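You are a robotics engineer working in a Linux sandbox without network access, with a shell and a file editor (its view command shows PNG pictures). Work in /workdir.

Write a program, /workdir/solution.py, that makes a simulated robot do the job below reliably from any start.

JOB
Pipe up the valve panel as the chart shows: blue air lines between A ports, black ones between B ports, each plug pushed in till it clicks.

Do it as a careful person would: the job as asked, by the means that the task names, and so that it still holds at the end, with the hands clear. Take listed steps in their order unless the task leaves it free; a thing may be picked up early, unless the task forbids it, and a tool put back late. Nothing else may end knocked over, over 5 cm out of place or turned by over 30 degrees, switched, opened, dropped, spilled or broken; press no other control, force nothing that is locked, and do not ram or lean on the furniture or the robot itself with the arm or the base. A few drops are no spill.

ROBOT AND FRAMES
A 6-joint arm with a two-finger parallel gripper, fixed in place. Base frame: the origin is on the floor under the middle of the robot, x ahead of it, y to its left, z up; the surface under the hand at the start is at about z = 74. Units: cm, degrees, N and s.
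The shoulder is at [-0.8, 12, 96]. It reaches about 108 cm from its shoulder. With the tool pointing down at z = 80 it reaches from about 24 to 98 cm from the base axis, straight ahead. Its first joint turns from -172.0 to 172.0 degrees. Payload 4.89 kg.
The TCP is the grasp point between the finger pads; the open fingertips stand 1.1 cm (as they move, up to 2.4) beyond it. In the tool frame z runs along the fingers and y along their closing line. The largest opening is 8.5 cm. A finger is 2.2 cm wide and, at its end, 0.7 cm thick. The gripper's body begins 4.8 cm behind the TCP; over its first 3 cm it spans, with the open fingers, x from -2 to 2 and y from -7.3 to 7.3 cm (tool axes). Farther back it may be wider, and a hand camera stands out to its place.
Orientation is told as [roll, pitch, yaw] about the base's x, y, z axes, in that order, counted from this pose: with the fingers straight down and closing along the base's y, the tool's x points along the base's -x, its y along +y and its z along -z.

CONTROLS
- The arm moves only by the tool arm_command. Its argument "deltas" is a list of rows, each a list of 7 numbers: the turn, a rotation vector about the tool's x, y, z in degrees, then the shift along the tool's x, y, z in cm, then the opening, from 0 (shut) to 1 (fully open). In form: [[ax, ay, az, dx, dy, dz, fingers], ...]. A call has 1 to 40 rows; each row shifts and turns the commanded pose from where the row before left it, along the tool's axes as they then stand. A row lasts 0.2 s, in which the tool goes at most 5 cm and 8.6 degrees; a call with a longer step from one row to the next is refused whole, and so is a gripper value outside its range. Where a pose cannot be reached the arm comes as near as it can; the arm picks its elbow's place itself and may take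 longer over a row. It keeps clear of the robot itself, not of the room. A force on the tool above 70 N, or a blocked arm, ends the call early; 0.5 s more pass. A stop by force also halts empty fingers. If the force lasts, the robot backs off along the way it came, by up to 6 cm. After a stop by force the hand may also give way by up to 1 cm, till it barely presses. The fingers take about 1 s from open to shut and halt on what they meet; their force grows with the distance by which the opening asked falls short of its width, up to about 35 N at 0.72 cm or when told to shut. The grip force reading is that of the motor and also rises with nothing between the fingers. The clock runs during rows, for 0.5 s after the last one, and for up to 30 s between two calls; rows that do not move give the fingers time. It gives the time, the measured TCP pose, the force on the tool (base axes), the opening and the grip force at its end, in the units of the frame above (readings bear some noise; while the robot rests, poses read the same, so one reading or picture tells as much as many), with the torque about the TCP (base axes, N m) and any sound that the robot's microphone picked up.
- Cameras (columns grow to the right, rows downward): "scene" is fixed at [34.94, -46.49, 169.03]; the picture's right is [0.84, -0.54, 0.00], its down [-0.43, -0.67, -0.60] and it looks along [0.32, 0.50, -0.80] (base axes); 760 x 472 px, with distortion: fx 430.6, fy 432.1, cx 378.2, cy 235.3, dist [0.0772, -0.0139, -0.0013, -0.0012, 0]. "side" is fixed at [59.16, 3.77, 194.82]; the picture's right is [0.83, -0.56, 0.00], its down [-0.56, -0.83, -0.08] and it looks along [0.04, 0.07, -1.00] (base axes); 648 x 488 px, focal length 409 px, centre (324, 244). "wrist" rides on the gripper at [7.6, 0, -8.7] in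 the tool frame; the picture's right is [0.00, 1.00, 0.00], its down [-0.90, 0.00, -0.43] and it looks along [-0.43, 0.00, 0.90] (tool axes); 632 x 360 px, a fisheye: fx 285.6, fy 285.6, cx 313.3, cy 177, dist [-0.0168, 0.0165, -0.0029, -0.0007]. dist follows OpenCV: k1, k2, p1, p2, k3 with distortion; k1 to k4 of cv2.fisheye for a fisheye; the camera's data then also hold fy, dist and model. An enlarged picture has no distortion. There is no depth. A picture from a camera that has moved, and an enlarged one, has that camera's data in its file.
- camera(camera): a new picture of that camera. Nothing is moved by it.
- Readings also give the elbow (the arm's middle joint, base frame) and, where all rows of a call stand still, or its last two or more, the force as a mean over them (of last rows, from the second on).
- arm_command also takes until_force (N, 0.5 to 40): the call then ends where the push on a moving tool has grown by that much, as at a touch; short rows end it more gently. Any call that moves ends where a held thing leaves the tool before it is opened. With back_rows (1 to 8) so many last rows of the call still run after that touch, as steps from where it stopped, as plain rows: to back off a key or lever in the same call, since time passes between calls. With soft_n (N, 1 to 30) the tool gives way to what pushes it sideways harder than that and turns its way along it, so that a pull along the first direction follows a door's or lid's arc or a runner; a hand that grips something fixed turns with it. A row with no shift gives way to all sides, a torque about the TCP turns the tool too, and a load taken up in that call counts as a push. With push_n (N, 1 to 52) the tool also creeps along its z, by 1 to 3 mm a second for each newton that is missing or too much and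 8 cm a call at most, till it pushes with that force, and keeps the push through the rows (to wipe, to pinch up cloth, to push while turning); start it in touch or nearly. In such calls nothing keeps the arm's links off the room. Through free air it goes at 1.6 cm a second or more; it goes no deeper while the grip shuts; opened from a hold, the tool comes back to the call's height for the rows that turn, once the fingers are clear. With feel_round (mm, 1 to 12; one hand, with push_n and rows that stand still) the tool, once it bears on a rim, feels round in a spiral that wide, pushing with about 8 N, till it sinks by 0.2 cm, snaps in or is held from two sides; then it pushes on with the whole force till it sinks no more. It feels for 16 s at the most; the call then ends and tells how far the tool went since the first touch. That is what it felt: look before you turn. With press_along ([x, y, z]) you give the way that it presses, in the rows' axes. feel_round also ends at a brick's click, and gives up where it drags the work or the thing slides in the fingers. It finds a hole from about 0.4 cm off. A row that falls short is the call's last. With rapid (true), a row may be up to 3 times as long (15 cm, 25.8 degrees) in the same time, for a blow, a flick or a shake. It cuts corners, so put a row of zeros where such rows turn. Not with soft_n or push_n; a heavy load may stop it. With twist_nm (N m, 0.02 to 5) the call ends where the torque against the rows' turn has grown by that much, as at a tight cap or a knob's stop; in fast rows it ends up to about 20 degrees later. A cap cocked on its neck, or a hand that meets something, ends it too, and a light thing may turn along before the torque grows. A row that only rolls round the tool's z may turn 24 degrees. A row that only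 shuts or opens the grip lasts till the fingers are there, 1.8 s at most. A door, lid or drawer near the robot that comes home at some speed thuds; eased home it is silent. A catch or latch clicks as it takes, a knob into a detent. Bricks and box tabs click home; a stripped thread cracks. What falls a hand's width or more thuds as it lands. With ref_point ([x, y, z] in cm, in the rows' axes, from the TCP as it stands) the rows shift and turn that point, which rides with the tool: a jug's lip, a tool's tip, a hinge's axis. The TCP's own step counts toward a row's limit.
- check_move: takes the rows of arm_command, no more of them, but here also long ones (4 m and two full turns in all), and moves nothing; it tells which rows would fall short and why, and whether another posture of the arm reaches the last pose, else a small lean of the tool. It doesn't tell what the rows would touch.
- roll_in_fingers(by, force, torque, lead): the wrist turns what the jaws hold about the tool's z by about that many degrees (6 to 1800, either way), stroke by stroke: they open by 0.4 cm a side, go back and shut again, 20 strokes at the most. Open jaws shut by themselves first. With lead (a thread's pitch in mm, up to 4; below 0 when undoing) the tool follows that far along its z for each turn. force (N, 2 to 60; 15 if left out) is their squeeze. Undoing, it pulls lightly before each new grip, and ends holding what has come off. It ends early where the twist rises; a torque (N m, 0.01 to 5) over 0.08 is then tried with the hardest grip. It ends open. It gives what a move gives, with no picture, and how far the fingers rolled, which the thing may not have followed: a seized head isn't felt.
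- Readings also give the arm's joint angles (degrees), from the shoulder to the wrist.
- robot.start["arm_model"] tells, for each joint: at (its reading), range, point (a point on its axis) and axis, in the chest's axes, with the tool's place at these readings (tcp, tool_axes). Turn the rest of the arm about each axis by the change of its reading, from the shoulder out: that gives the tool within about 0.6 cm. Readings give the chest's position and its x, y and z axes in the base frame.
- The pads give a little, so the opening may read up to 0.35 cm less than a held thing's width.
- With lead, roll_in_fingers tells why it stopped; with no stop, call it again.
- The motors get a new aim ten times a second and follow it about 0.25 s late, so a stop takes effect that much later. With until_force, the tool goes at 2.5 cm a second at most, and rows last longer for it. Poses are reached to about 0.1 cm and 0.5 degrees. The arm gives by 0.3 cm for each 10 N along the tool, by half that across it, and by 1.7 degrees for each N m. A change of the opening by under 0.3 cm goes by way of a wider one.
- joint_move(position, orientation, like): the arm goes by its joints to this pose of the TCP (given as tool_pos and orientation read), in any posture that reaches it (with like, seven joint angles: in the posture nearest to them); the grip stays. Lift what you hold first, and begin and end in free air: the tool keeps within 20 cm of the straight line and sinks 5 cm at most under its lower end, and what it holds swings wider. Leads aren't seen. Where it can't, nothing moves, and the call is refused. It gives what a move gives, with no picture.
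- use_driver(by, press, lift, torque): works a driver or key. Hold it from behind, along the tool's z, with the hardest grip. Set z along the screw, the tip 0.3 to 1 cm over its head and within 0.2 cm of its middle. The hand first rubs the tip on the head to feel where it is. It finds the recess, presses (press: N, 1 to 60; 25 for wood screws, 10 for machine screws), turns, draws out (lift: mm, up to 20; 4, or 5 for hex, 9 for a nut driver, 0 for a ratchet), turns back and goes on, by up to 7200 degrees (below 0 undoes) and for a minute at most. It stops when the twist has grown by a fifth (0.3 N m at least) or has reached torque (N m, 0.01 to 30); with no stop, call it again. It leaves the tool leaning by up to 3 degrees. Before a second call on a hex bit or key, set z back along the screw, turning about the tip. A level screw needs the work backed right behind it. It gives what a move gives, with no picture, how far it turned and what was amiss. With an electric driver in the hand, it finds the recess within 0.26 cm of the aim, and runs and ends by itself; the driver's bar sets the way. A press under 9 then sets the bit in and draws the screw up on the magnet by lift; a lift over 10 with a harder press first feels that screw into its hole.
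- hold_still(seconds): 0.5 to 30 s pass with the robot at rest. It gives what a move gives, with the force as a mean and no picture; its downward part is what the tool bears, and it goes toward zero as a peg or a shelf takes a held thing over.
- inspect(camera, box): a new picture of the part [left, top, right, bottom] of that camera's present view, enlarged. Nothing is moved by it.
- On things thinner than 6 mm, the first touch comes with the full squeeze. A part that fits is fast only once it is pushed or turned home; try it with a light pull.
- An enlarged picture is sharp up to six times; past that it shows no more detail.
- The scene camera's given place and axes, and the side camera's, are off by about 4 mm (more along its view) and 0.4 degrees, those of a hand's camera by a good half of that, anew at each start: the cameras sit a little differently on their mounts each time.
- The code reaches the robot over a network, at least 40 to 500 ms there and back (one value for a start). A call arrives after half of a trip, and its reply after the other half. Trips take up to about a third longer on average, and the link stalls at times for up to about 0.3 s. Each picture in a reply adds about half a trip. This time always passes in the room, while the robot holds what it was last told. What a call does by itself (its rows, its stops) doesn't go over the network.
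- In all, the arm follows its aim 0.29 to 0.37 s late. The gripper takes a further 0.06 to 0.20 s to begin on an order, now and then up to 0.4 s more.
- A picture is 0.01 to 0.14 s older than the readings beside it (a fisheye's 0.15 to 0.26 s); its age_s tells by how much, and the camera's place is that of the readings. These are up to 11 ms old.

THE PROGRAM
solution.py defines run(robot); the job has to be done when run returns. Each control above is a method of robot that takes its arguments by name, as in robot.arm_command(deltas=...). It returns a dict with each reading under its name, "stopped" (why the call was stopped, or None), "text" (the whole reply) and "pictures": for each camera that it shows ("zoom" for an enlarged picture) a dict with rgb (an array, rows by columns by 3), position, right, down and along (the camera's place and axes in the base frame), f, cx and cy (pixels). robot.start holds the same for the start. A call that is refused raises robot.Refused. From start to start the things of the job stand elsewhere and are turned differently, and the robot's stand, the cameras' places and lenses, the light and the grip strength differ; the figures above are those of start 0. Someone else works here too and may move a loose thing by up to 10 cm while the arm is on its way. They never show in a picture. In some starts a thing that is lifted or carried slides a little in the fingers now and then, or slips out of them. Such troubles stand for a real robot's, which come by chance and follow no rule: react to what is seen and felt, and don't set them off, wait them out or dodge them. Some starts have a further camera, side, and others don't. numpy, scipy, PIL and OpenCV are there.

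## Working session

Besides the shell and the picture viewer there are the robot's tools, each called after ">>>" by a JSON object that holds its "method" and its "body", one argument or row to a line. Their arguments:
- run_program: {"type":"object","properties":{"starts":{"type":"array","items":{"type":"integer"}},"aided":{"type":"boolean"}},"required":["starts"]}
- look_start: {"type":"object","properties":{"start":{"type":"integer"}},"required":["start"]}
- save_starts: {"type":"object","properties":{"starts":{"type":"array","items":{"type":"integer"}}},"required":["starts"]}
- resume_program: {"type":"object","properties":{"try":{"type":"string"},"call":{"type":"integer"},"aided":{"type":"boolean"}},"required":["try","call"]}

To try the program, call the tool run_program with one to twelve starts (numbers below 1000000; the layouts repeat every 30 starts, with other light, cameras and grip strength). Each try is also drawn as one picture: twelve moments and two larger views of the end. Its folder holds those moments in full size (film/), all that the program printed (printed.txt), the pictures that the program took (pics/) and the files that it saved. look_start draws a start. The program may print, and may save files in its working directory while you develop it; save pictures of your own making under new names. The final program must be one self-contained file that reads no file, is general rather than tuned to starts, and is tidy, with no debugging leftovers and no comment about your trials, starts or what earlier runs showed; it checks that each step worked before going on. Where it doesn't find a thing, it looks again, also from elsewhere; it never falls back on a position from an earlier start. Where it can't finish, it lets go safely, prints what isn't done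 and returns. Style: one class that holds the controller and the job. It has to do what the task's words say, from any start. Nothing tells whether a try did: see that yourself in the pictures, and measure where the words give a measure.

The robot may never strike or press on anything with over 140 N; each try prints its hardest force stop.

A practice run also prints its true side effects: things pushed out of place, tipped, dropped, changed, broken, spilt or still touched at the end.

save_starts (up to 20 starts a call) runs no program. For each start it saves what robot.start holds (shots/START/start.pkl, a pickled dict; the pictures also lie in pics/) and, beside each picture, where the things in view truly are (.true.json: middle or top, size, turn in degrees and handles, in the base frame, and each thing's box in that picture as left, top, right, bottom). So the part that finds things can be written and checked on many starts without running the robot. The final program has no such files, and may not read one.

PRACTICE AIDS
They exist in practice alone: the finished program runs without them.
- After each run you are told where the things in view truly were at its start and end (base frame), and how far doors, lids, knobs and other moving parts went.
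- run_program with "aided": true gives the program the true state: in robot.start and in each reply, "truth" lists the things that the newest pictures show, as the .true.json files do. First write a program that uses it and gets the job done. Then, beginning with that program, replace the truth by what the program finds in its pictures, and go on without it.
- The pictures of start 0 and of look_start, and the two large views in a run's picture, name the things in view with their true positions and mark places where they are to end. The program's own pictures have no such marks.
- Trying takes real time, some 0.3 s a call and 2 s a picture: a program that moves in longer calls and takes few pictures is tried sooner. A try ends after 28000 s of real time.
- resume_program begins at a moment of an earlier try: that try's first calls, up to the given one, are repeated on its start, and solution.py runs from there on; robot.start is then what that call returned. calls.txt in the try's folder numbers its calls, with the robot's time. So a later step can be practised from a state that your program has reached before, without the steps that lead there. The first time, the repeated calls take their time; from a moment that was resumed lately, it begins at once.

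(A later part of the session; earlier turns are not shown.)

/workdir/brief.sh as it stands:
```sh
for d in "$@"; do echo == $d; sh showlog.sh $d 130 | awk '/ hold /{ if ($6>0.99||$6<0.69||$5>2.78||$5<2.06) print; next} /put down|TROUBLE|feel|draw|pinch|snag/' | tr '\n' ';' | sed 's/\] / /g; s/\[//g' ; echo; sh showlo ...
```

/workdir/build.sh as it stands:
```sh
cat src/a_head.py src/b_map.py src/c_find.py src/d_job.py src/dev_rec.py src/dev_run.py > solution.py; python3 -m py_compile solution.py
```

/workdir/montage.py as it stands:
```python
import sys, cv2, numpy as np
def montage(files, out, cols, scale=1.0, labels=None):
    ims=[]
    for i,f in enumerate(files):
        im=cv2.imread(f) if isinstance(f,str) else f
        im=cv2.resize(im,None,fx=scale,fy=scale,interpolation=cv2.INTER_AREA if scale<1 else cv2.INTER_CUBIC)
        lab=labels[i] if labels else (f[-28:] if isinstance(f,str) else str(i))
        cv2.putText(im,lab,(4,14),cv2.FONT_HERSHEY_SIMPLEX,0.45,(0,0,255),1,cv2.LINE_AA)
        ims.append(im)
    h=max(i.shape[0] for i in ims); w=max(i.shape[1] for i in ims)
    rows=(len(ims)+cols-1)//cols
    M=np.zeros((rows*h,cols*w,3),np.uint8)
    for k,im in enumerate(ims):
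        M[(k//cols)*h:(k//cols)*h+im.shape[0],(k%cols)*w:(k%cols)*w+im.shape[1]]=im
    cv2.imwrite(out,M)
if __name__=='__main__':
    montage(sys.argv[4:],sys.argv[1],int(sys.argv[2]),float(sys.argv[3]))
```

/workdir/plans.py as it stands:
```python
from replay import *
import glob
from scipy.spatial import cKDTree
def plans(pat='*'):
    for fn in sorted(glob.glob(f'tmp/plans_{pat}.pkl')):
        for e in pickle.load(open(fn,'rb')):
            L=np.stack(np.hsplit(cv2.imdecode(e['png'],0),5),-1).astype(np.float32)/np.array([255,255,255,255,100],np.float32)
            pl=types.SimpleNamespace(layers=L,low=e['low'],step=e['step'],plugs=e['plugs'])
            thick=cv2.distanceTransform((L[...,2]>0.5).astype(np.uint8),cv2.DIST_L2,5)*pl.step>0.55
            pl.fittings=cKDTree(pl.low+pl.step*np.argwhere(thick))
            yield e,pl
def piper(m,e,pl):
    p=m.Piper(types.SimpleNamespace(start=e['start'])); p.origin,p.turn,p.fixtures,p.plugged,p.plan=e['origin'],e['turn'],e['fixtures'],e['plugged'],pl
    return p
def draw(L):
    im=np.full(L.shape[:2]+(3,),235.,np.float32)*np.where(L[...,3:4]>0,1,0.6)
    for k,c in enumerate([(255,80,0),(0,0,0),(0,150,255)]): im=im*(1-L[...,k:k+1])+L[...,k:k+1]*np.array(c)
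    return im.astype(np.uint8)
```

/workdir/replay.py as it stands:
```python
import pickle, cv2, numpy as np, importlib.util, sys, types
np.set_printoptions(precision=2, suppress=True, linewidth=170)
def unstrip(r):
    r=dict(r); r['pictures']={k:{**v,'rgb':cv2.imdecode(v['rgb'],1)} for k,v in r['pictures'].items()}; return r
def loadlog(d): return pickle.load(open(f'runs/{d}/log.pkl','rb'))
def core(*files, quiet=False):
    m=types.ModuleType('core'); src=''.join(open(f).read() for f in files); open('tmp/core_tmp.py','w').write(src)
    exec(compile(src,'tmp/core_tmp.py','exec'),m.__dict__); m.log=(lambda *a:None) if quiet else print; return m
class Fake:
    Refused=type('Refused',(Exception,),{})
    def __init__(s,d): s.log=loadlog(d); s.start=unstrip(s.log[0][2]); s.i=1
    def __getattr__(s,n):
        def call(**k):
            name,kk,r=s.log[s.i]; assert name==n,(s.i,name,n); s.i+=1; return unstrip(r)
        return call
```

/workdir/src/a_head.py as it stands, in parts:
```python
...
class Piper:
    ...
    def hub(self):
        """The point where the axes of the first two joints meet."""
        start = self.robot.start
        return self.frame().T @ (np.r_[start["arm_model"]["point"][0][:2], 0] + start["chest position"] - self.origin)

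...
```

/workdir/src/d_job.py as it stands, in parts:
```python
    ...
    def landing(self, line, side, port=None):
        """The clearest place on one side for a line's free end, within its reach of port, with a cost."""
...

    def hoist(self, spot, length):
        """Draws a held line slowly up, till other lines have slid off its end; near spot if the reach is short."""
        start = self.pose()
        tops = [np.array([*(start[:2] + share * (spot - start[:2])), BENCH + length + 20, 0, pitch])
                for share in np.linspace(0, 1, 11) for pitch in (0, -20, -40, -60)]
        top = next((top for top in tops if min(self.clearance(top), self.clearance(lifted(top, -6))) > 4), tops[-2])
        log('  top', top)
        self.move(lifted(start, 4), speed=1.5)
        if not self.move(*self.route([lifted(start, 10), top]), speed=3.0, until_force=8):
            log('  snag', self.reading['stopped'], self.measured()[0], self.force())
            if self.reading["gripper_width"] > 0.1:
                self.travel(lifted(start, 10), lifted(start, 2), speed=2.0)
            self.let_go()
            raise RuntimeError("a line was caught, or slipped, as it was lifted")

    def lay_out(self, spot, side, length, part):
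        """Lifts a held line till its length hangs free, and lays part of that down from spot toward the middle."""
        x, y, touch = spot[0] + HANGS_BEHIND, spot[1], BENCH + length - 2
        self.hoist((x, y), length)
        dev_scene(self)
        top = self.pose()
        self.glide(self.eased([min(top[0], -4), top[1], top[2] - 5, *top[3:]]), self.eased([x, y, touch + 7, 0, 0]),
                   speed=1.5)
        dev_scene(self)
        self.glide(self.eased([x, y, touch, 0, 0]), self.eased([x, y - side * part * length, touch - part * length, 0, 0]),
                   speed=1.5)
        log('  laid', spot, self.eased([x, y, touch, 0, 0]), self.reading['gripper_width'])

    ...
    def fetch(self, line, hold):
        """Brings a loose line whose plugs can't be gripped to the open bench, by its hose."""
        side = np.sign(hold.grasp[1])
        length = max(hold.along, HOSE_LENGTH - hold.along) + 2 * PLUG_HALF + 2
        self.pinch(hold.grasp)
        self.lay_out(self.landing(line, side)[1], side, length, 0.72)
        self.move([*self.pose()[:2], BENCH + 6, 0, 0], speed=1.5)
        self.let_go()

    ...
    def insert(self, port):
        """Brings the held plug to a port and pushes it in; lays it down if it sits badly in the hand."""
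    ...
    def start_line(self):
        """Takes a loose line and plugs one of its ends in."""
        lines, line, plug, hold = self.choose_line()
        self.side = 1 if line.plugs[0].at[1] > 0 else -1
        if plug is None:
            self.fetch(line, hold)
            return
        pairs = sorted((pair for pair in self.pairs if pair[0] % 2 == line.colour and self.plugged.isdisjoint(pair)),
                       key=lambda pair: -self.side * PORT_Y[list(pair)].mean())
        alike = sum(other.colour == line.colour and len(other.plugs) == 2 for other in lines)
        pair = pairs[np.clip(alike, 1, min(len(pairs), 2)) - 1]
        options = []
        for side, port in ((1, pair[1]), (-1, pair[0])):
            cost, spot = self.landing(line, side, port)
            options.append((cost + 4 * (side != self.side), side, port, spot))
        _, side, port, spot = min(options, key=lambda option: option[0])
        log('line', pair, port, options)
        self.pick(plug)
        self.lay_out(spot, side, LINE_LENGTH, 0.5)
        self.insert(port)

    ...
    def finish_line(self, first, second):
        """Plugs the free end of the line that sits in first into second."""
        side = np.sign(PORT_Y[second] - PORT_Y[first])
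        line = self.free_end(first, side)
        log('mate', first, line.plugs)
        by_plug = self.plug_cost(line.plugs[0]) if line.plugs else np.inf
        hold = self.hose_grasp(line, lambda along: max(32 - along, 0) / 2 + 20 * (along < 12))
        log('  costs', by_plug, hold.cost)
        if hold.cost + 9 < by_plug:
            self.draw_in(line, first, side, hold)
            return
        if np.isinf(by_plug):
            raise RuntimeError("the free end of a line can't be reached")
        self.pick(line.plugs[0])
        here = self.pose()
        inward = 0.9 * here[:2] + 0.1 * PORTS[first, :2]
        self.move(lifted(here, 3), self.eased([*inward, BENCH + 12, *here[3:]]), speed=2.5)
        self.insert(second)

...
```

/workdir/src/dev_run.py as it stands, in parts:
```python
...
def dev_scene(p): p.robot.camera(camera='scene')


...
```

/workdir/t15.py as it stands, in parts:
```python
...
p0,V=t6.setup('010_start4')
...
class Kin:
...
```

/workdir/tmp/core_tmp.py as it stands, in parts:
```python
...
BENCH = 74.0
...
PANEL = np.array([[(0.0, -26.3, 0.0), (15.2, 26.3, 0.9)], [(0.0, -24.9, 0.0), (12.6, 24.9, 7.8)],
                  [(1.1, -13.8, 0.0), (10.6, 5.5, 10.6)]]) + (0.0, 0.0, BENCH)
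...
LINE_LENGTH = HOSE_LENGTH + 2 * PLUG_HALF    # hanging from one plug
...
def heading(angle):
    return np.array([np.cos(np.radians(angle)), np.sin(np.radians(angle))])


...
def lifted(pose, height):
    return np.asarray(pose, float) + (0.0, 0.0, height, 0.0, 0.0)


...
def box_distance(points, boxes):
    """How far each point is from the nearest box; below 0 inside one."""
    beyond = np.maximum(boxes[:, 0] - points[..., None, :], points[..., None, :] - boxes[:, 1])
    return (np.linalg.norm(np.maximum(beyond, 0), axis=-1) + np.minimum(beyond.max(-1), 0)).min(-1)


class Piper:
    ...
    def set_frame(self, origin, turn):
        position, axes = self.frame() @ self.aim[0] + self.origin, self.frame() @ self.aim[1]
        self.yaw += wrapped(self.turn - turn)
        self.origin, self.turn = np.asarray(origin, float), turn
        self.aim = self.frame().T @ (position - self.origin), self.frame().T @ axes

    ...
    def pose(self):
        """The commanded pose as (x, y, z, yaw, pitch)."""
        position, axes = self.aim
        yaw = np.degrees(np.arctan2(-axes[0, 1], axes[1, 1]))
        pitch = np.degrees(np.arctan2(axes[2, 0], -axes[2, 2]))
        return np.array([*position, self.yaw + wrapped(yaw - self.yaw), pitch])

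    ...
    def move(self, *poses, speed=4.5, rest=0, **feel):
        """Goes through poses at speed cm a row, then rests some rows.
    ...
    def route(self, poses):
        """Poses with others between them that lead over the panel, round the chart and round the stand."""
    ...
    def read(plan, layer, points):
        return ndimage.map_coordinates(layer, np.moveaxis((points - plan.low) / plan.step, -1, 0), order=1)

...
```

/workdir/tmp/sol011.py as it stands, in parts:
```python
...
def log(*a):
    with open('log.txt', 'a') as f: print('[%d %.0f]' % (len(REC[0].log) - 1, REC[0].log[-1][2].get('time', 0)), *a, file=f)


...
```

```bash
cd /workdir && sh brief.sh runs/017_* 2>/dev/null | head -5; cat showlog.sh; sh brief.sh $(ls runs | grep ^017)
```

```text
== runs/017_start31


== runs/017_start34

sed 's/namespace//g; s/array//g; s/np.float64//g; s/np.float32//g; s/colour=//g; s/heading=//g; s/at=//g; s/fit=//g; s/[()]//g; s/  */ /g' runs/$1/log.txt | sed -E 's/([0-9]\.[0-9]{2})[0-9]+/\1/g' | cut -c1-${2:-170}
== 017_start31
317 0 draw in cost=0.88, grasp=-19.47, -4.75, 76.57, 88. , 0. ], along=33.0, -91.99 -21.71 -10.62 13.89 100.00;323 775 pinch -19.47 -4.75 76.57 88. 0.  -19.48 -4.68 76.55 0.3  0.03 0.2 -0.1  30.8;
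0.98/0.05 0.96/-0.00 0.93/-0.00 0.92/-0.02 1.00/0.11 0.94/-0.00 0.92/-0.00 0.92/-0.02 0.95/0.01 0.94/-0.00 0.94/0.01 0.94/-0.02 
== 017_start34

0.95/0.01 0.91/-0.02 0.89/-0.00 0.89/-0.02 0.89/-0.02 0.92/-0.00 0.93/0.01 0.91/-0.04 0.93/-0.00 0.92/-0.02 0.95/0.01 0.97/-0.00 
== 017_start52
235 638 pinch  4.78 -34.62 76.57 41. 0.   4.93 -34.63 76.49 0.28 -0.01 -0.45 0.15 29.8;
0.76/-0.12 0.85/-0.10 0.83/-0.06 0.84/-0.10 0.81/-0.08 0.83/-0.08 0.90/-0.00 0.91/-0.04 0.90/-0.02 0.93/-0.02 0.92/0.01 0.96/0.01 
== 017_start57
50 0 draw in cost=0.33, grasp=-13.86, 10.71, 76.57, -9. , 0. ], along=32.0, 171.00 -16.00 14.15 14.89 -100.00;56 136 pinch -13.86 10.71 76.57 -9. 0.  -13.79 10.78 76.56 0.19 -0.08 0.19 0.29 41.6;
0.90/-0.00 0.90/-0.04 0.89/-0.02 0.89/-0.04 0.90/-0.02 0.87/-0.04 0.86/-0.04 0.85/-0.06 0.87/-0.04 0.86/-0.06 0.85/-0.06 0.88/-0.06 
== 017_start58

1.00/0.07 0.98/0.03 0.99/0.05 0.97/0.01 0.96/0.03 0.96/0.01 0.85/-0.04 0.86/-0.06 0.84/-0.06 0.86/-0.08 0.83/-0.06 0.86/-0.06 
== 017_start59
132 295 pinch 19.07 33.33 76.57 9. 0.  19.14 33.29 76.56 0.32  0.21 -0.04 0.16 20.6;193 0 draw in cost=1.58, grasp=-30.69, 8.31, 76.57, -8. , 0. ], along=29.0, 172.0 -15.50 26.92 13.94 -100.0;199 479 pinch -30.69 8.31 76.57 -8. 0.  -30.57 8.36 76.59 0.27  0.1 0.21 -0.02 20.5;369 0 hold 0.98 2.62 1.64;369 0 put down  -8. -24. 76.57 0. 0. ];386 0 hold 2.18 3.34 1.15;386 0 put down  -8. -32. 76.57 0. 0. ];
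0.97/0.07 0.97/0.03 0.97/0.05 0.96/0.03 0.96/0.03 0.98/0.03 0.96/0.03 0.96/0.01 0.97/0.03 0.87/0.03 0.95/0.01 0.96/0.01 
== 017_start72

0.89/-0.04 0.88/-0.06 0.88/-0.04 0.87/-0.04 0.90/-0.02 0.86/-0.04 0.87/-0.06 0.86/-0.06 0.88/-0.04 0.88/-0.04 0.89/-0.04 0.88/-0.04 
== 017_start75
131 333 pinch 15.57 31.02 76.57 -8. 0.  15.74 30.99 76.58 0.29 -0.12 0.28 0.11 27.1;
0.86/-0.04 0.89/-0.04 0.88/-0.02 0.87/-0.04 0.88/-0.04 0.87/-0.06 1.00/0.11 0.90/-0.02 0.91/-0.00 0.90/-0.02 0.89/-0.02 0.92/-0.02 
== 017_start84
293 768 pinch  5.74 -31.83 76.57 9. 0.   5.85 -31.83 76.52 0.32  0.02 -0.11 0.26 22.9;
0.94/0.01 0.92/-0.00 0.92/0.01 0.90/-0.00 0.94/0.01 0.91/-0.00 0.95/0.01 0.96/0.01 0.92/-0.00 0.91/-0.02 0.93/-0.00 0.93/-0.00 
== 017_start85
80 192 pinch  17.12 32.64 76.57 -18. 0.  17.34 32.68 76.47 0.33 -0.08 -0.27 0.07 42.0;309 831 snag stopped in row 14: the force on the tool changed by as much as was asked; the commanded pose now lies on the row's ;312 840 TROUBLE a line was caught, or slipped, as it was lifted;326 872 pinch  14.58 -33.26 76.57 45. 0.   14.73 -33.22 76.49 0.31 0.05 0.09 0.04 41.9;328 888 snag stopped in row 12: the force on the tool changed by as much as was asked; the commanded pose now lies on the row's ;331 897 TROUBLE a line was caught, or slipped, as it was lifted;347 946 snag stopped in row 13: the force on the tool changed by as much as was asked; the commanded pose now lies on the row's ;350 955 TROUBLE a line was caught, or slipped, as it was lifted;363 983 pinch  8.32 -36.08 76.57 46. 0.   8.28 -36.1 76.47 0.23  0.05 0.09 -0.13 42.2;365 997 snag stopped in row 9: the force on the tool changed by as much as was asked; the commanded pose now lies on the row's l;368 1005 TROUBLE a line was caught, or slipped, as it was lifted;382 1035 pinch  10.14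 -36.5 76.57 45. 0.   10.13 -36.59 76.49 0.27  0.27 -0.18 0.1  41.8;384 1050 snag stopped in row 12: the force on the tool changed by as much as was asked; the commanded pose now lies on the row's;387 1059 TROUBLE a line was caught, or slipped, as it was lifted;401 1090 pinch  10.27 -40.97 76.57 -63. 0.   10.23 -40.93 76.51 0.25  0.06 -0.03 0.04 41.5;403 1102 snag stopped in row 9: the force on the tool changed by as much as was asked; the commanded pose now lies on the row's ;406 1109 TROUBLE a line was caught, or slipped, as it was lifted;420 1141 pinch  14.26 -44.31 76.57 -89. 0.   14.29 -44.29 76.52 0.29  0.13 -0.09 0.04 41.9;441 1216 pinch -20.58 -13.61 76.57 -61.01 0.  -20.54 -13.55 76.49 0.28  0.03 0. -0.23 42.1;470 0 hold 1.78 3.08 1.3;470 0 put down  -8. -28. 76.57 -0. 0. ];517 0 hold 2.42 3.86 1.44;517 0 put down  -8. -14. 76.57 0. 0. ];
0.89/-0.04 0.79/-0.02 0.91/-0.02 0.88/-0.02 0.90/-0.02 0.90/-0.02 0.83/-0.08 0.83/-0.10 0.83/-0.08 0.82/-0.10 0.83/-0.08 0.86/-0.08 
```

```bash
cd /workdir && cat ends.py pics.py; python3 ends.py $(ls runs | grep ^017)
```

```text
import sys,cv2,numpy as np
from montage import montage
ims=[cv2.imread(f'runs/{d}/film.png')[600:,640:] for d in sys.argv[1:]]
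montage(ims,'tmp/m.png',3 if len(ims)>4 else 2,0.9,sys.argv[1:])
import sys
from replay import *
from montage import montage
# usage: pics.py run out cols scale idx...
L=loadlog(sys.argv[1]); ims=[];labs=[]
for a in sys.argv[5:]:
    i=int(a); r=unstrip(L[i][2])
    for k,v in r['pictures'].items(): ims.append(v['rgb'][...,::-1].copy()); labs.append(f'{i} {k}')
montage(ims,sys.argv[2],int(sys.argv[3]),float(sys.argv[4]),labs)
```

View /workdir/tmp/m.png

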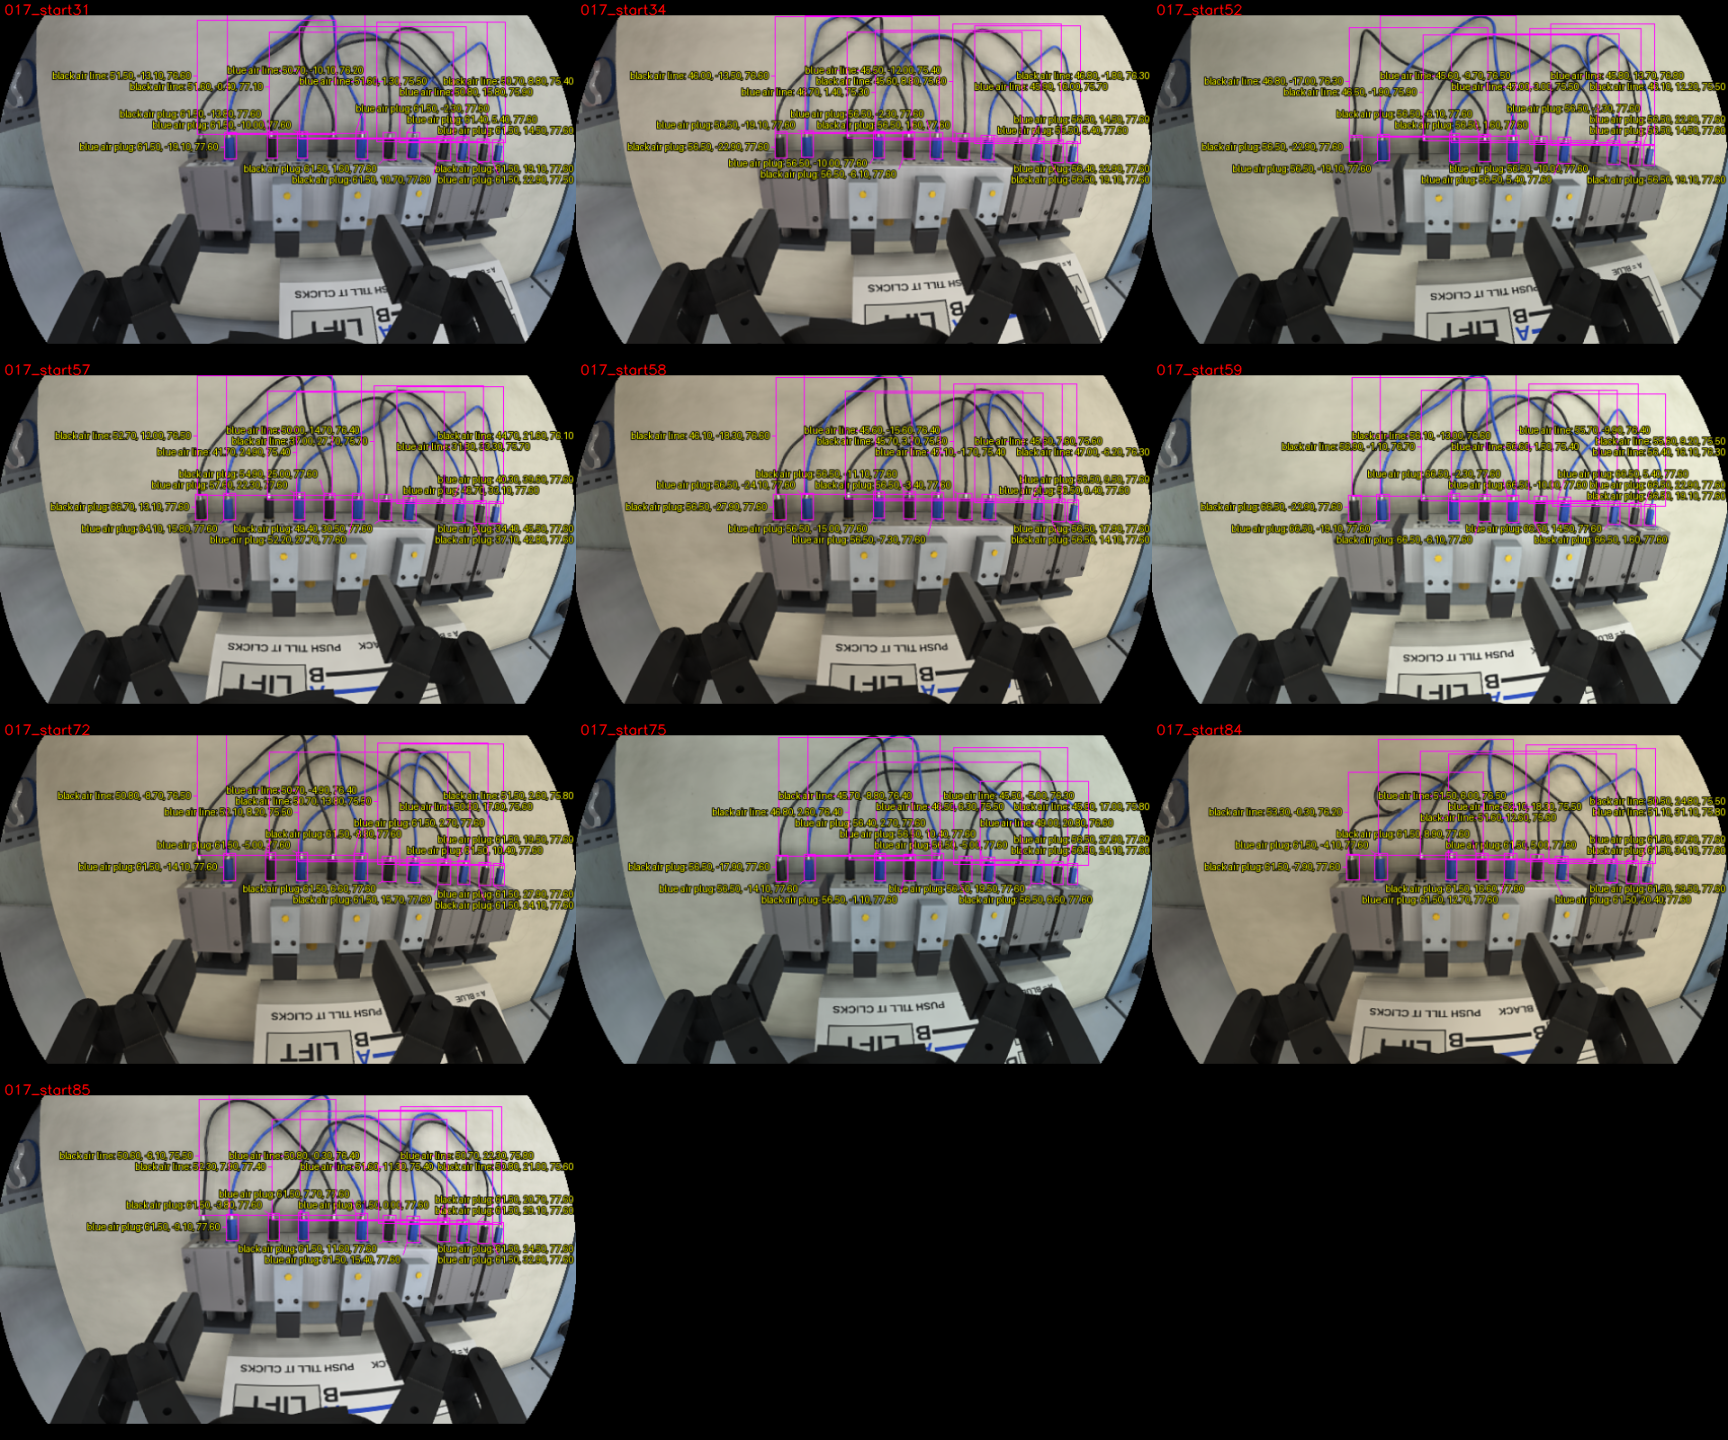

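```bash
cd /workdir && sh showlog.sh 017_start85 260 | awk -F'[][ ]' '$2>=195 && $2<=445' | grep -v "trace\|clutter\| pull\| pre \|push" | cut -c1-250; ls runs/017_start85 | tr '\n' ' '
```

```text
[200 0] options [0.6, 0, [ 8.68, -38.5 ], 1.2, 0, [ 15.49, -35.46], 8.1, 0, 'hose', 0.4, 1, [ 2.98, -46.74], 0.5, 1, [ -4.48, -47.11], 7.9, 1, 'hose', 7.1, 1, [ 18.68, -28.91], 16.3, 1, 'hose', 16.3, 1, 'hose']
[200 0] line 7, 11 7 [0.65, 1, 11, [-22. , -2.9], -6.67, -1, 7, [-18. , -32.1]]
[202 0] pick 1, [ 2.88, -46.83], -25.0, 0.92 [ 2.25 -46.54 76.57 -25. 0. ]
[207 551] shut 1.38 [ 2.31 -46.5 76.53] [ 0.06 0.11 -0.25]
[207 551] top [ 2.1 -46.64 137.9 0. -20. ]
[213 590] laid [-18. -32.1] [-12.7 -32.1 115.9 0. 0. ] 1.38
[215 0] hold 1.7 2.52 0.82
[227 0] mate 7 [1, [-17.47, -32.71], -74.0, 0.95, hose=[[-18.06, -30.36],
[227 0] costs 0.23 0.58
[229 0] pick 1, [-17.38, -32.92], -74.0, 0.99 [-17.58 -32.25 76.57 -74. 0. ]
[234 633] shut 1.43 [-17.52 -32.3 76.46] [ 0.36 0.17 -0.04]
[237 0] hold 1.58 2.42 0.83
[251 0] options [0.6, 0, [ 8.67, -38.55], 1.2, 0, [ 15.46, -35.5 ], 8.3, 0, 'hose', 3.0, 1, [ 18.68, -28.94], 12.2, 1, 'hose']
[251 0] line 6, 10 6 [2.05, 1, 10, [-20. , 0.9], -6.67, -1, 6, [-18. , -30.3]]
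[253 0] pick 0, [ 8.67, -38.5 ], -4.0, 1.0 [ 7.97 -38.45 76.57 -4. 0. ]
[257 682] shut 1.4 [ 8.07 -38.38 76.54] [ 0.02 -0.16 0.15]
[257 682] top [ 7.97 -38.45 137.9 0. -20. ]
[263 721] laid [-18. -30.3] [-12.7 -30.3 115.9 0. 0. ] 1.4
[265 0] hold 1.68 2.54 0.86
[277 0] mate 6 [0, [-20.61, -28.43], -92.0, 0.97, hose=[[-20.53, -26.04],
[277 0] costs 0.13 0.96
[279 0] pick 0, [-20.64, -28.6 ], -92.0, 1.0 [-20.62 -27.9 76.57 -92. 0. ]
[283 764] shut 1.4 [-20.58 -27.98 76.49] [0.06 0.02 0.31]
[286 0] hold 1.72 2.58 0.86
[301 0] options [3.0, 1, [ 18.66, -28.93], 12.3, 1, 'hose']
[301 0] line 3, 9 3 [4.23, 1, 9, [-16. , 12.2], -2.68, -1, 3, [-22. , -11.3]]
[303 0] pick 1, [ 18.69, -28.87], -3.0, 0.93 [ 17.99 -28.84 76.57 -3. 0. ]
[307 814] shut 1.4 [ 18.06 -28.79 76.66] [-0.32 0.11 0.07]
[307 814] top [ 17.99 -28.84 137.9 0. -40. ]
[309 831] snag stopped in row 14: the force on the tool changed by as much as was asked; the commanded pose now lies on the row's line, as far along as the tool got [ 17.78 -28.85 114.26] [-0.9 0.2 -1.3]
[312 840] TROUBLE a line was caught, or slipped, as it was lifted
[319 0] options [11.7, 1, [ 18.45, -29.64], 10.0, 1, 'hose']
[326 872] pinch [ 14.58 -33.26 76.57 45. 0. ] [ 14.73 -33.22 76.49] 0.31 [0.05 0.09 0.04] 41.9
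[326 872] top [ 14.71 -33.2 136.9 0. -40. ]
[328 888] snag stopped in row 12: the force on the tool changed by as much as was asked; the commanded pose now lies on the row's line, as far along as the tool got [ 14.8 -33.05 112.38] [-1.2 0.8 -4.8]
[331 897] TROUBLE a line was caught, or slipped, as it was lifted
[338 0] options [3.7, 1, [ 17.46, -31.82], 9.9, 1, 'hose']
[338 0] line 3, 9 3 [4.23, 1, 9, [-16. , 12.2], -2.68, -1, 3, [-22. , -11.3]]
[340 0] pick 1, [ 17.33, -31.86], 13.0, 0.87 [ 16.64 -32.01 76.57 13. 0. ]
[345 929] shut 1.2 [ 16.56 -32.09 76.61] [-0.29 -0.07 0.29]
[345 929] top [ 16.75 -31.95 137.9 0. -40. ]
[347 946] snag stopped in row 13: the force on the tool changed by as much as was asked; the commanded pose now lies on the row's line, as far along as the tool got [ 16.92 -31.99 116.57] [-1.4 1.1 -6.9]
[350 955] TROUBLE a line was caught, or slipped, as it was lifted
[357 0] options [17.5, 1, [ 16.25, -32.41], 10.9, 1, 'hose']
[363 983] pinch [ 8.32 -36.08 76.57 46. 0. ] [ 8.28 -36.1 76.47] 0.23 [ 0.05 0.09 -0.13] 42.2
[363 983] top [ 8.3 -36.1 132.9 0. -20. ]
[365 997] snag stopped in row 9: the force on the tool changed by as much as was asked; the commanded pose now lies on the row's line, as far along as the tool got [ 8.32 -36.04 105.49] [-0.3 0.3 -5.3]
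[368 1005] TROUBLE a line was caught, or slipped, as it was lifted
[375 0] options [12.1, 1, [ 14.65, -33.86], 10.1, 1, 'hose']
[382 1035] pinch [ 10.14 -36.5 76.57 45. 0. ] [ 10.13 -36.59 76.49] 0.27 [ 0.27 -0.18 0.1 ] 41.8
[382 1035] top [ 10.14 -36.55 136.9 0. -20. ]
[384 1050] snag stopped in row 12: the force on the tool changed by as much as was asked; the commanded pose now lies on the row's line, as far along as the tool got [ 10.18 -36.3 111.54] [-0.4 1.6 -4.4]
[387 1059] TROUBLE a line was caught, or slipped, as it was lifted
[394 0] options [17.9, 1, [ 14.09, -34.07], 10.5, 1, 'hose']
[401 1090] pinch [ 10.27 -40.97 76.57 -63. 0. ] [ 10.23 -40.93 76.51] 0.25 [ 0.06 -0.03 0.04] 41.5
[401 1090] top [ 10.24 -40.94 135.6 0. -40. ]
[403 1102] snag stopped in row 9: the force on the tool changed by as much as was asked; the commanded pose now lies on the row's line, as far along as the tool got [ 10.2 -40.9 103.12] [-0.9 3. -5.7]
[406 1109] TROUBLE a line was caught, or slipped, as it was lifted
[413 0] options [13.3, 1, [ 10.76, -41.82], 10.5, 1, 'hose']
[420 1141] pinch [ 14.26 -44.31 76.57 -89. 0. ] [ 14.29 -44.29 76.52] 0.29 [ 0.13 -0.09 0.04] 41.9
[420 1141] top [ 14.25 -44.28 136.9 0. -40. ]
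[426 1183] laid [-18. -36.] [-12.7 -36. 114.9 0. 0. ] 0.29
[435 0] options [20.7, 1, [-13.11, -16.16], 13.9, 1, [-15.64, -16.39], 8.5, 1, 'hose']
[441 1216] pinch [-20.58 -13.61 76.57 -61.01 0. ] [-20.54 -13.55 76.49] 0.28 [ 0.03 0. -0.23] 42.1
[441 1216] top [-20.55 -13.57 135.6 0. 0. ]
calls.txt close_0025.png close_0052.png close_0097.png close_0124.png close_0146.png close_0173.png close_0202.png close_0229.png close_0253.png close_0279.png close_0303.png close_0340.png close_0458.png close_0482.png close_0509.png close_0527.png film film.png log.pkl log.txt pics plan_0023.png plan_0050.png plan_0073.png plan_0095.png plan_0122.png plan_0144.png plan_0171.png plan_0194.png plan_0200.png plan_0227.png plan_0251.png plan_0277.png plan_0301.png plan_0319.png plan_0338.png plan_0357.png plan_0375.png plan_0394.png plan_0413.png plan_0435.png plan_0456.png plan_0480.png plan_0507.png plan_0525.png printed.txt solution.py 
```

```bash
cd /workdir && python3 - <<'EOF'
import cv2
from montage import montage
d='runs/017_start85/'
ims=[];labs=[]
for n in (251,301,319,357,394,413):
    im=cv2.imread(d+'plan_%04d.png'%n); ims.append(im[:720,950:1700]); labs.append(str(n))
montage(ims,'tmp/m.png',3,0.7,labs)
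EOF
python3 pics.py 017_start85 tmp/m2.png 3 0.7 296 298 300 302 303 339 340
```

```text
(no output)
```

View /workdir/tmp/m.png

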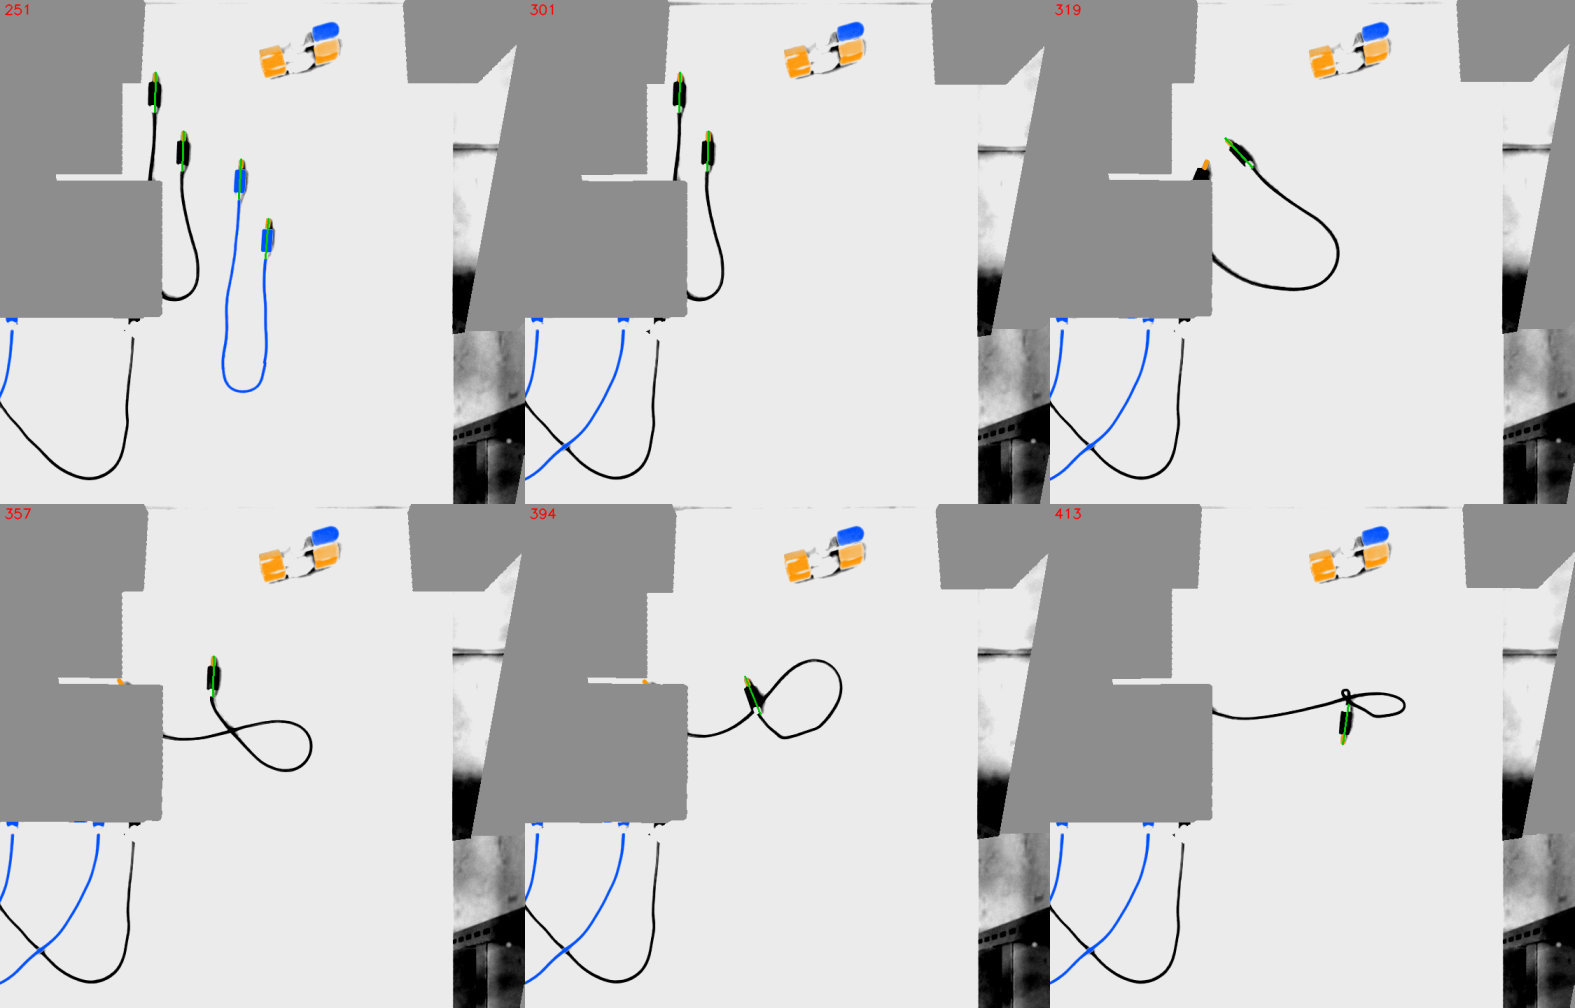

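```bash
cd /workdir && python3 - <<'EOF'
from replay import *
from montage import montage
L=loadlog('017_start85'); ims=[];labs=[]
for i in range(294,415):
    r=unstrip(L[i][2])
    for k,v in r['pictures'].items():
        if k=='zoom' and L[i][1].get('box')==[180,0,450,260]:
            print(i,np.round(v['position']),v['rgb'].shape)
EOF
```

```text
297 [ 40.  -7. 116.] (632, 632, 3)
299 [ 43. -34. 116.] (632, 632, 3)
301 [ 71. -30. 116.] (632, 632, 3)
315 [ 71. -30. 116.] (632, 632, 3)
317 [ 43. -34. 116.] (632, 632, 3)
319 [ 40.  -7. 116.] (632, 632, 3)
334 [ 71. -30. 116.] (632, 632, 3)
336 [ 43. -34. 116.] (632, 632, 3)
338 [ 40.  -7. 116.] (632, 632, 3)
353 [ 71. -30. 116.] (632, 632, 3)
355 [ 43. -34. 116.] (632, 632, 3)
357 [ 40.  -7. 116.] (632, 632, 3)
371 [ 71. -30. 116.] (632, 632, 3)
373 [ 43. -34. 116.] (632, 632, 3)
375 [ 40.  -7. 116.] (632, 632, 3)
390 [ 71. -30. 116.] (632, 632, 3)
392 [ 43. -34. 116.] (632, 632, 3)
394 [ 40.  -7. 116.] (632, 632, 3)
409 [ 71. -30. 116.] (632, 632, 3)
411 [ 43. -34. 116.] (632, 632, 3)
413 [ 40.  -7. 116.] (632, 632, 3)
```

```bash
cd /workdir && python3 pics.py 017_start85 tmp/m.png 3 0.85 301 315 334 371 409 340
```

```text
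(no output)
```

View /workdir/tmp/m.png

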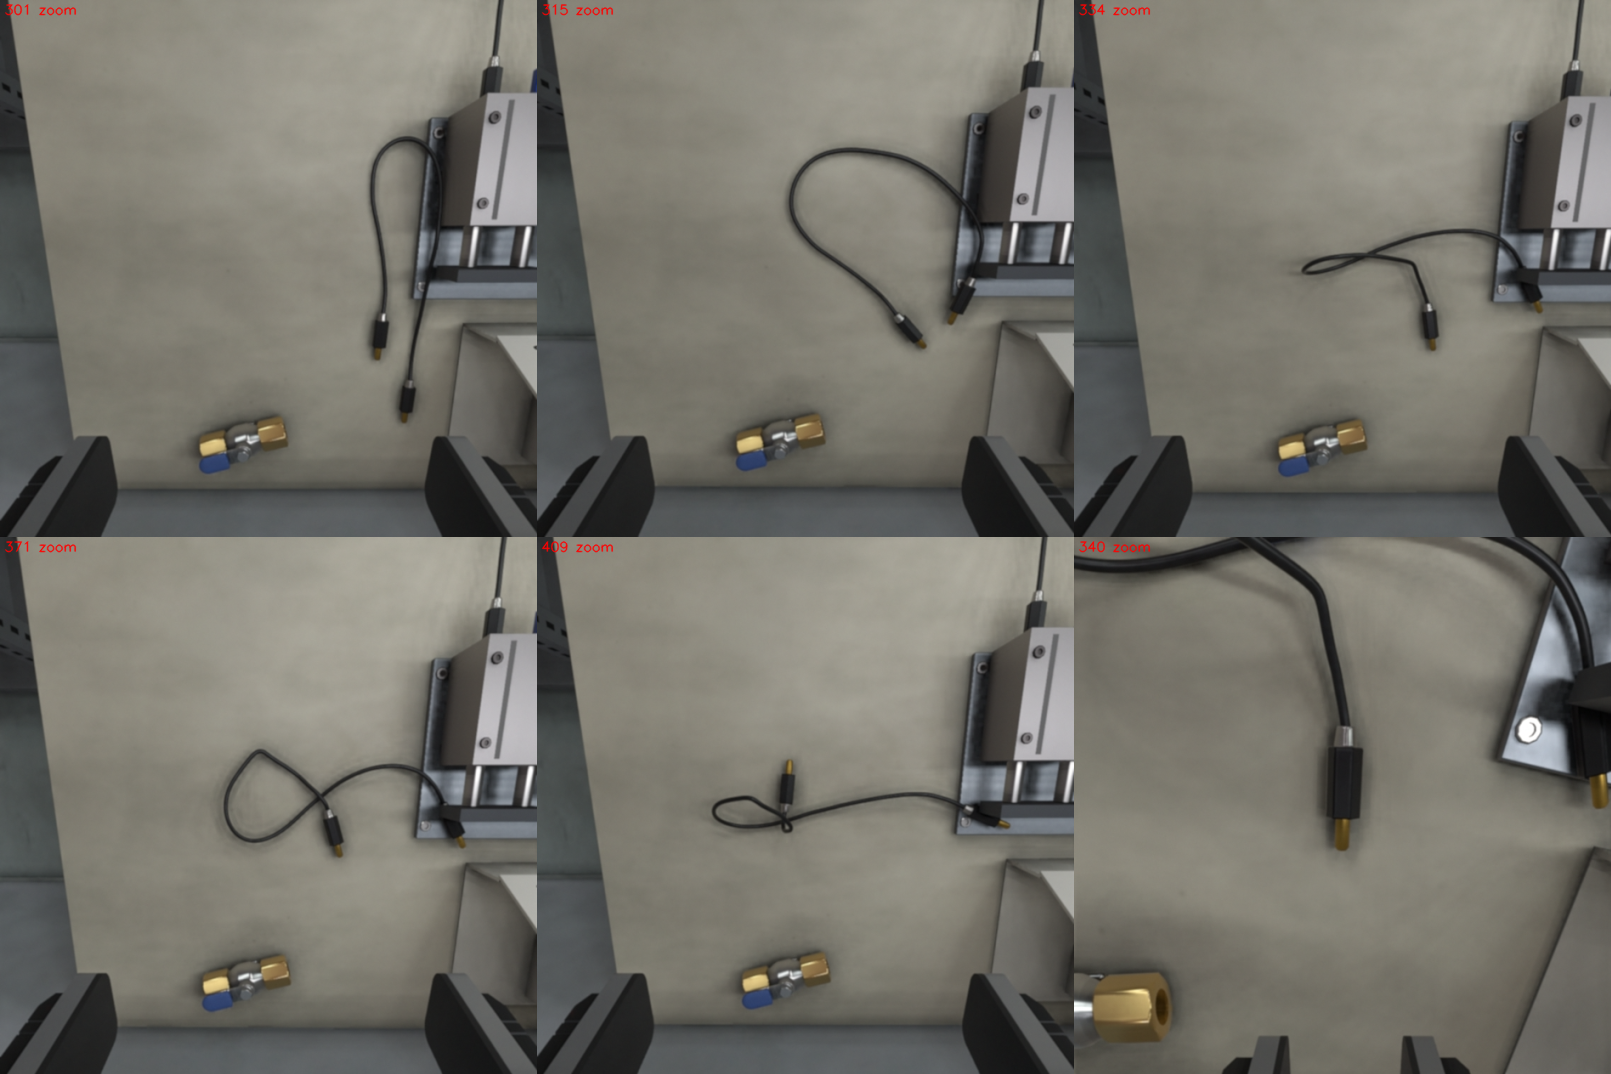

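```bash
cd /workdir && cat > t22.py <<'EOF'
from plans import *
m=core('src/a_head.py','src/b_map.py','src/c_find.py','src/d_job.py',quiet=True)
seen=set(); V=[]; H=set()
for e,pl in plans():
    if e['kind']!='loose': continue
    p=piper(m,e,pl); H.add(tuple(np.round(p.hub()[:2])))
    if pl.fittings.n>100: V.append((e['run'][-2:],*np.round(np.median(pl.fittings.data,0))))
    for line in e['lines']:
        w=line.way; k=(w[:,0]>2)&(w[:,0]<16)
        if not k.any(): continue
        d=np.abs(w[k,1]).min(); key=(e['run'],line.colour,round(d))
        if key in seen: continue
        seen.add(key)
        if d<30: print(e['run'],e['i'],line.colour,len(line.plugs),round(d,1),end=' | ')
print(); print(len(seen)); print(sorted(set((a,float(b),float(c)) for a,b,c in V))); print(sorted((float(a),float(b)) for a,b in H))
EOF
python3 t22.py
```

```text
013_start11 25 1 2 29.4 | 013_start11 260 0 1 19.1 | 013_start11 388 0 1 17.9 | 013_start11 452 0 1 17.0 | 014_start37 192 0 2 28.5 | 014_start37 219 0 2 28.5 | 014_start41 25 1 2 29.5 | 014_start41 77 1 2 29.5 | 014_start51 182 1 2 27.8 | 014_start56 255 1 1 7.1 | 014_start56 255 1 1 2.8 | 014_start56 306 1 1 0.4 | 015_start30 23 0 2 29.3 | 015_start30 202 1 2 27.1 | 015_start32 212 1 2 29.7 | 015_start33 23 1 2 29.1 | 015_start33 179 1 2 27.3 | 015_start35 23 0 2 24.2 | 015_start36 25 0 2 27.5 | 015_start36 175 1 1 26.2 | 015_start38 23 0 2 28.6 | 015_start38 23 1 2 29.9 | 015_start38 185 1 2 26.7 | 015_start39 23 0 2 26.5 | 015_start39 73 0 2 26.5 | 015_start39 189 1 2 26.8 | 015_start40 23 0 2 26.6 | 015_start40 199 1 2 21.6 | 015_start40 248 1 2 23.3 | 015_start40 299 1 1 29.7 | 015_start40 299 1 1 24.7 | 016_start42 178 1 2 25.4 | 016_start43 183 1 2 27.0 | 016_start44 180 1 2 27.2 | 016_start45 23 0 2 26.2 | 016_start45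 202 1 2 28.7 | 016_start46 185 1 2 28.8 | 016_start47 23 0 2 26.6 | 016_start47 180 1 2 29.9 | 016_start48 23 0 2 28.3 | 016_start49 190 1 2 26.4 | 016_start50 180 1 2 29.4 | 016_start53 23 1 2 27.7 | 016_start53 122 1 2 29.7 | 016_start54 191 1 2 26.9 | 
155
[('30', 30.0, -45.0), ('32', 31.0, -45.0), ('33', 31.0, -45.0), ('38', 31.0, -45.0), ('40', 30.0, -45.0), ('40', 31.0, -45.0), ('46', 29.0, -40.0), ('46', 30.0, -40.0), ('51', 29.0, -40.0), ('56', 29.0, -40.0), ('56', 30.0, -45.0)]
[(-62.0, -5.0), (-62.0, 5.0), (-61.0, -10.0), (-58.0, -4.0), (-58.0, -1.0), (-57.0, -10.0), (-57.0, -5.0), (-56.0, -15.0), (-56.0, -5.0), (-53.0, 1.0), (-53.0, 11.0), (-52.0, -0.0), (-51.0, -15.0), (-51.0, -5.0), (-51.0, -0.0), (-51.0, 5.0)]
```

```bash
cd /workdir && python3 - <<'EOF'
def sub(fn, a, b, n=1):
    s=open(fn).read(); assert s.count(a)==n, (fn, a, s.count(a)); open(fn,'w').write(s.replace(a,b))
D='src/d_job.py'
sub(D,'''    def hoist(self, spot, length):
        """Draws a held line slowly up, till other lines have slid off its end; near spot if the reach is short."""
        start = self.pose()
        tops = [np.array([*(start[:2] + share * (spot - start[:2])), BENCH + length + 20, 0, pitch])
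                for share in np.linspace(0, 1, 11) for pitch in (0, -20, -40, -60)]
''','''    def hoist(self, line, spot, length):
        """Draws a held line slowly up, till other lines have slid off its end; near spot if the reach is short.

        A line that lies on the panel's base plate is drawn aside first, lest its plug hook under a cylinder.
        """
        start = self.pose()
        low = lifted(start, 10)
        if start[0] > 0 and box_distance(line.way, PANEL[:1, :, :2]).min() < 0.3:
            low = np.array([0, 44 * np.sign(start[1]), BENCH + 16, 0, 0])
            log('  aside')
        tops = [np.array([*(low[:2] + share * (spot - low[:2])), BENCH + length + 20, 0, pitch])
                for share in np.linspace(0, 1, 11) for pitch in (0, -20, -40, -60)]
''')
sub(D,"self.route([lifted(start, 10), top])","self.route([lifted(start, 9), low, top])")
sub(D,"def lay_out(self, spot, side, length, part):","def lay_out(self, line, spot, side, length, part):")
sub(D,"self.hoist((x, y), length)","self.hoist(line, (x, y), length)")
sub(D,"        dev_scene(self)\n","",2)
sub(D,"self.lay_out(self.landing(line, side)[1], side, length, 0.72)","self.lay_out(line, self.landing(line, side)[1], side, length, 0.72)")
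sub(D,"self.lay_out(spot, side, LINE_LENGTH, 0.5)","self.lay_out(line, spot, side, LINE_LENGTH, 0.5)")
sub(D,"        log('mate', first, line.plugs)\n","        log('mate', first, [(q.at, q.heading, q.fit) for q in line.plugs])\n")
EOF
sh build.sh; python3 - <<'EOF'
import sys; sys.path.insert(0,'/workdir')
from t15 import *
for dist,turn,y in ((62,0,10),(62,0,-8),(51.5,45,0),(58,0,15)):
    k=Kin(p0.robot.start); p=m.Piper(k); k.piper=p; p.mount=p0.mount
    p.set_frame([*(np.array([0,12+y])+dist*m.heading(turn)),0],turn); p.fixtures=np.concatenate([m.PANEL,m.CHART+(0,4,0)]); p.opening=0
    print('hub',p.hub())
    for g,spot,side in (((18,-29,76.5,0,0),(-18,-17),-1),((18,30,76.5,150,0),(-18,30),1),((3,-33,76.5,-80,0),(-15,12),1),((5,33,76.5,-30,0),(-15,-12),-1)):
        p.move(g); k.bad=[]; k.n=[]
        p.lay_out(types.SimpleNamespace(way=np.array([(5.,26.)])),np.array(spot,float),side,m.LINE_LENGTH,0.5)
        print(g,k.n,p.pose(),len(k.bad),k.bad[len(k.bad)//2:][:1])
EOF
```

```text
1 [-56.37   0.12  96.08] 0.07877718634656604
4 [-51.51   0.    96.06] 0.08392504750388453
7 [-53.13   0.67  96.13] 44.93516089622298
11 [-53.17   0.78  96.1 ] 45.00161525141023
16 [-58.28  -4.23  96.02] 44.98525543639827
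22 [-51.42   0.2   96.12] 0.03876611059758386
26 [-51.43 -14.85  96.06] 0.0035676408730660053
21 [-58.3   -0.71  96.08] -45.004920145001144
hub [-56.   -22.    95.99]
(18, -29, 76.5, 0, 0) [3, 26, 31, 31] [-12.7    4.95  93.95   0.     0.  ] 0 []
(18, 30, 76.5, 150, 0) [3, 38, 29, 31] [-12.7    8.05  93.95   0.     0.  ] 9 [(np.float64(-2.2), array([ 18.,  30.,  85., 150.,  -0.]))]
(3, -33, 76.5, -80, 0) [3, 30, 38, 31] [-9.7  -9.95 93.95  0.    0.  ] 0 []
(5, 33, 76.5, -30, 0) [3, 26, 38, 31] [-9.7   9.95 93.95  0.    0.  ] 0 []
hub [-56.    -4.    95.99]
(18, -29, 76.5, 0, 0) [3, 26, 31, 31] [-12.7    4.95  93.95   0.     0.  ] 0 []
(18, 30, 76.5, 150, 0) [3, 38, 26, 31] [-12.7    8.05  93.95   0.     0.  ] 9 [(np.float64(-2.2), array([ 18.,  30.,  85., 150.,  -0.]))]
(3, -33, 76.5, -80, 0) [3, 30, 38, 31] [-9.7  -9.95 93.95  0.    0.  ] 0 []
(5, 33, 76.5, -30, 0) [3, 24, 38, 31] [-9.7   9.95 93.95  0.    0.  ] 0 []
hub [-55.74 -12.73  95.99]
(18, -29, 76.5, 0, 0) [3, 26, 31, 31] [-12.7    4.95  93.95   0.     0.  ] 0 []
(18, 30, 76.5, 150, 0) [3, 38, 30, 31] [-12.7    8.05  93.95   0.     0.  ] 9 [(np.float64(-2.2), array([ 18.,  30.,  85., 150.,  -0.]))]
(3, -33, 76.5, -80, 0) [3, 30, 38, 31] [-9.7  -9.95 93.95  0.    0.  ] 0 []
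(5, 33, 76.5, -30, 0) [3, 24, 38, 31] [-9.7   9.95 93.95  0.    0.  ] 0 []
hub [-52.   -27.    95.99]
(18, -29, 76.5, 0, 0) [3, 26, 30, 31] [-12.7    4.95  93.95   0.     0.  ] 0 []
(18, 30, 76.5, 150, 0) [3, 40, 29, 31] [-12.7    8.05  93.95   0.     0.  ] 9 [(np.float64(-2.2), array([ 18.,  30.,  86., 150.,   0.]))]
(3, -33, 76.5, -80, 0) [3, 30, 37, 31] [-9.7  -9.95 93.95  0.    0.  ] 0 []
(5, 33, 76.5, -30, 0) [3, 26, 38, 31] [-9.7   9.95 93.95  0.    0.  ] 0 []
```

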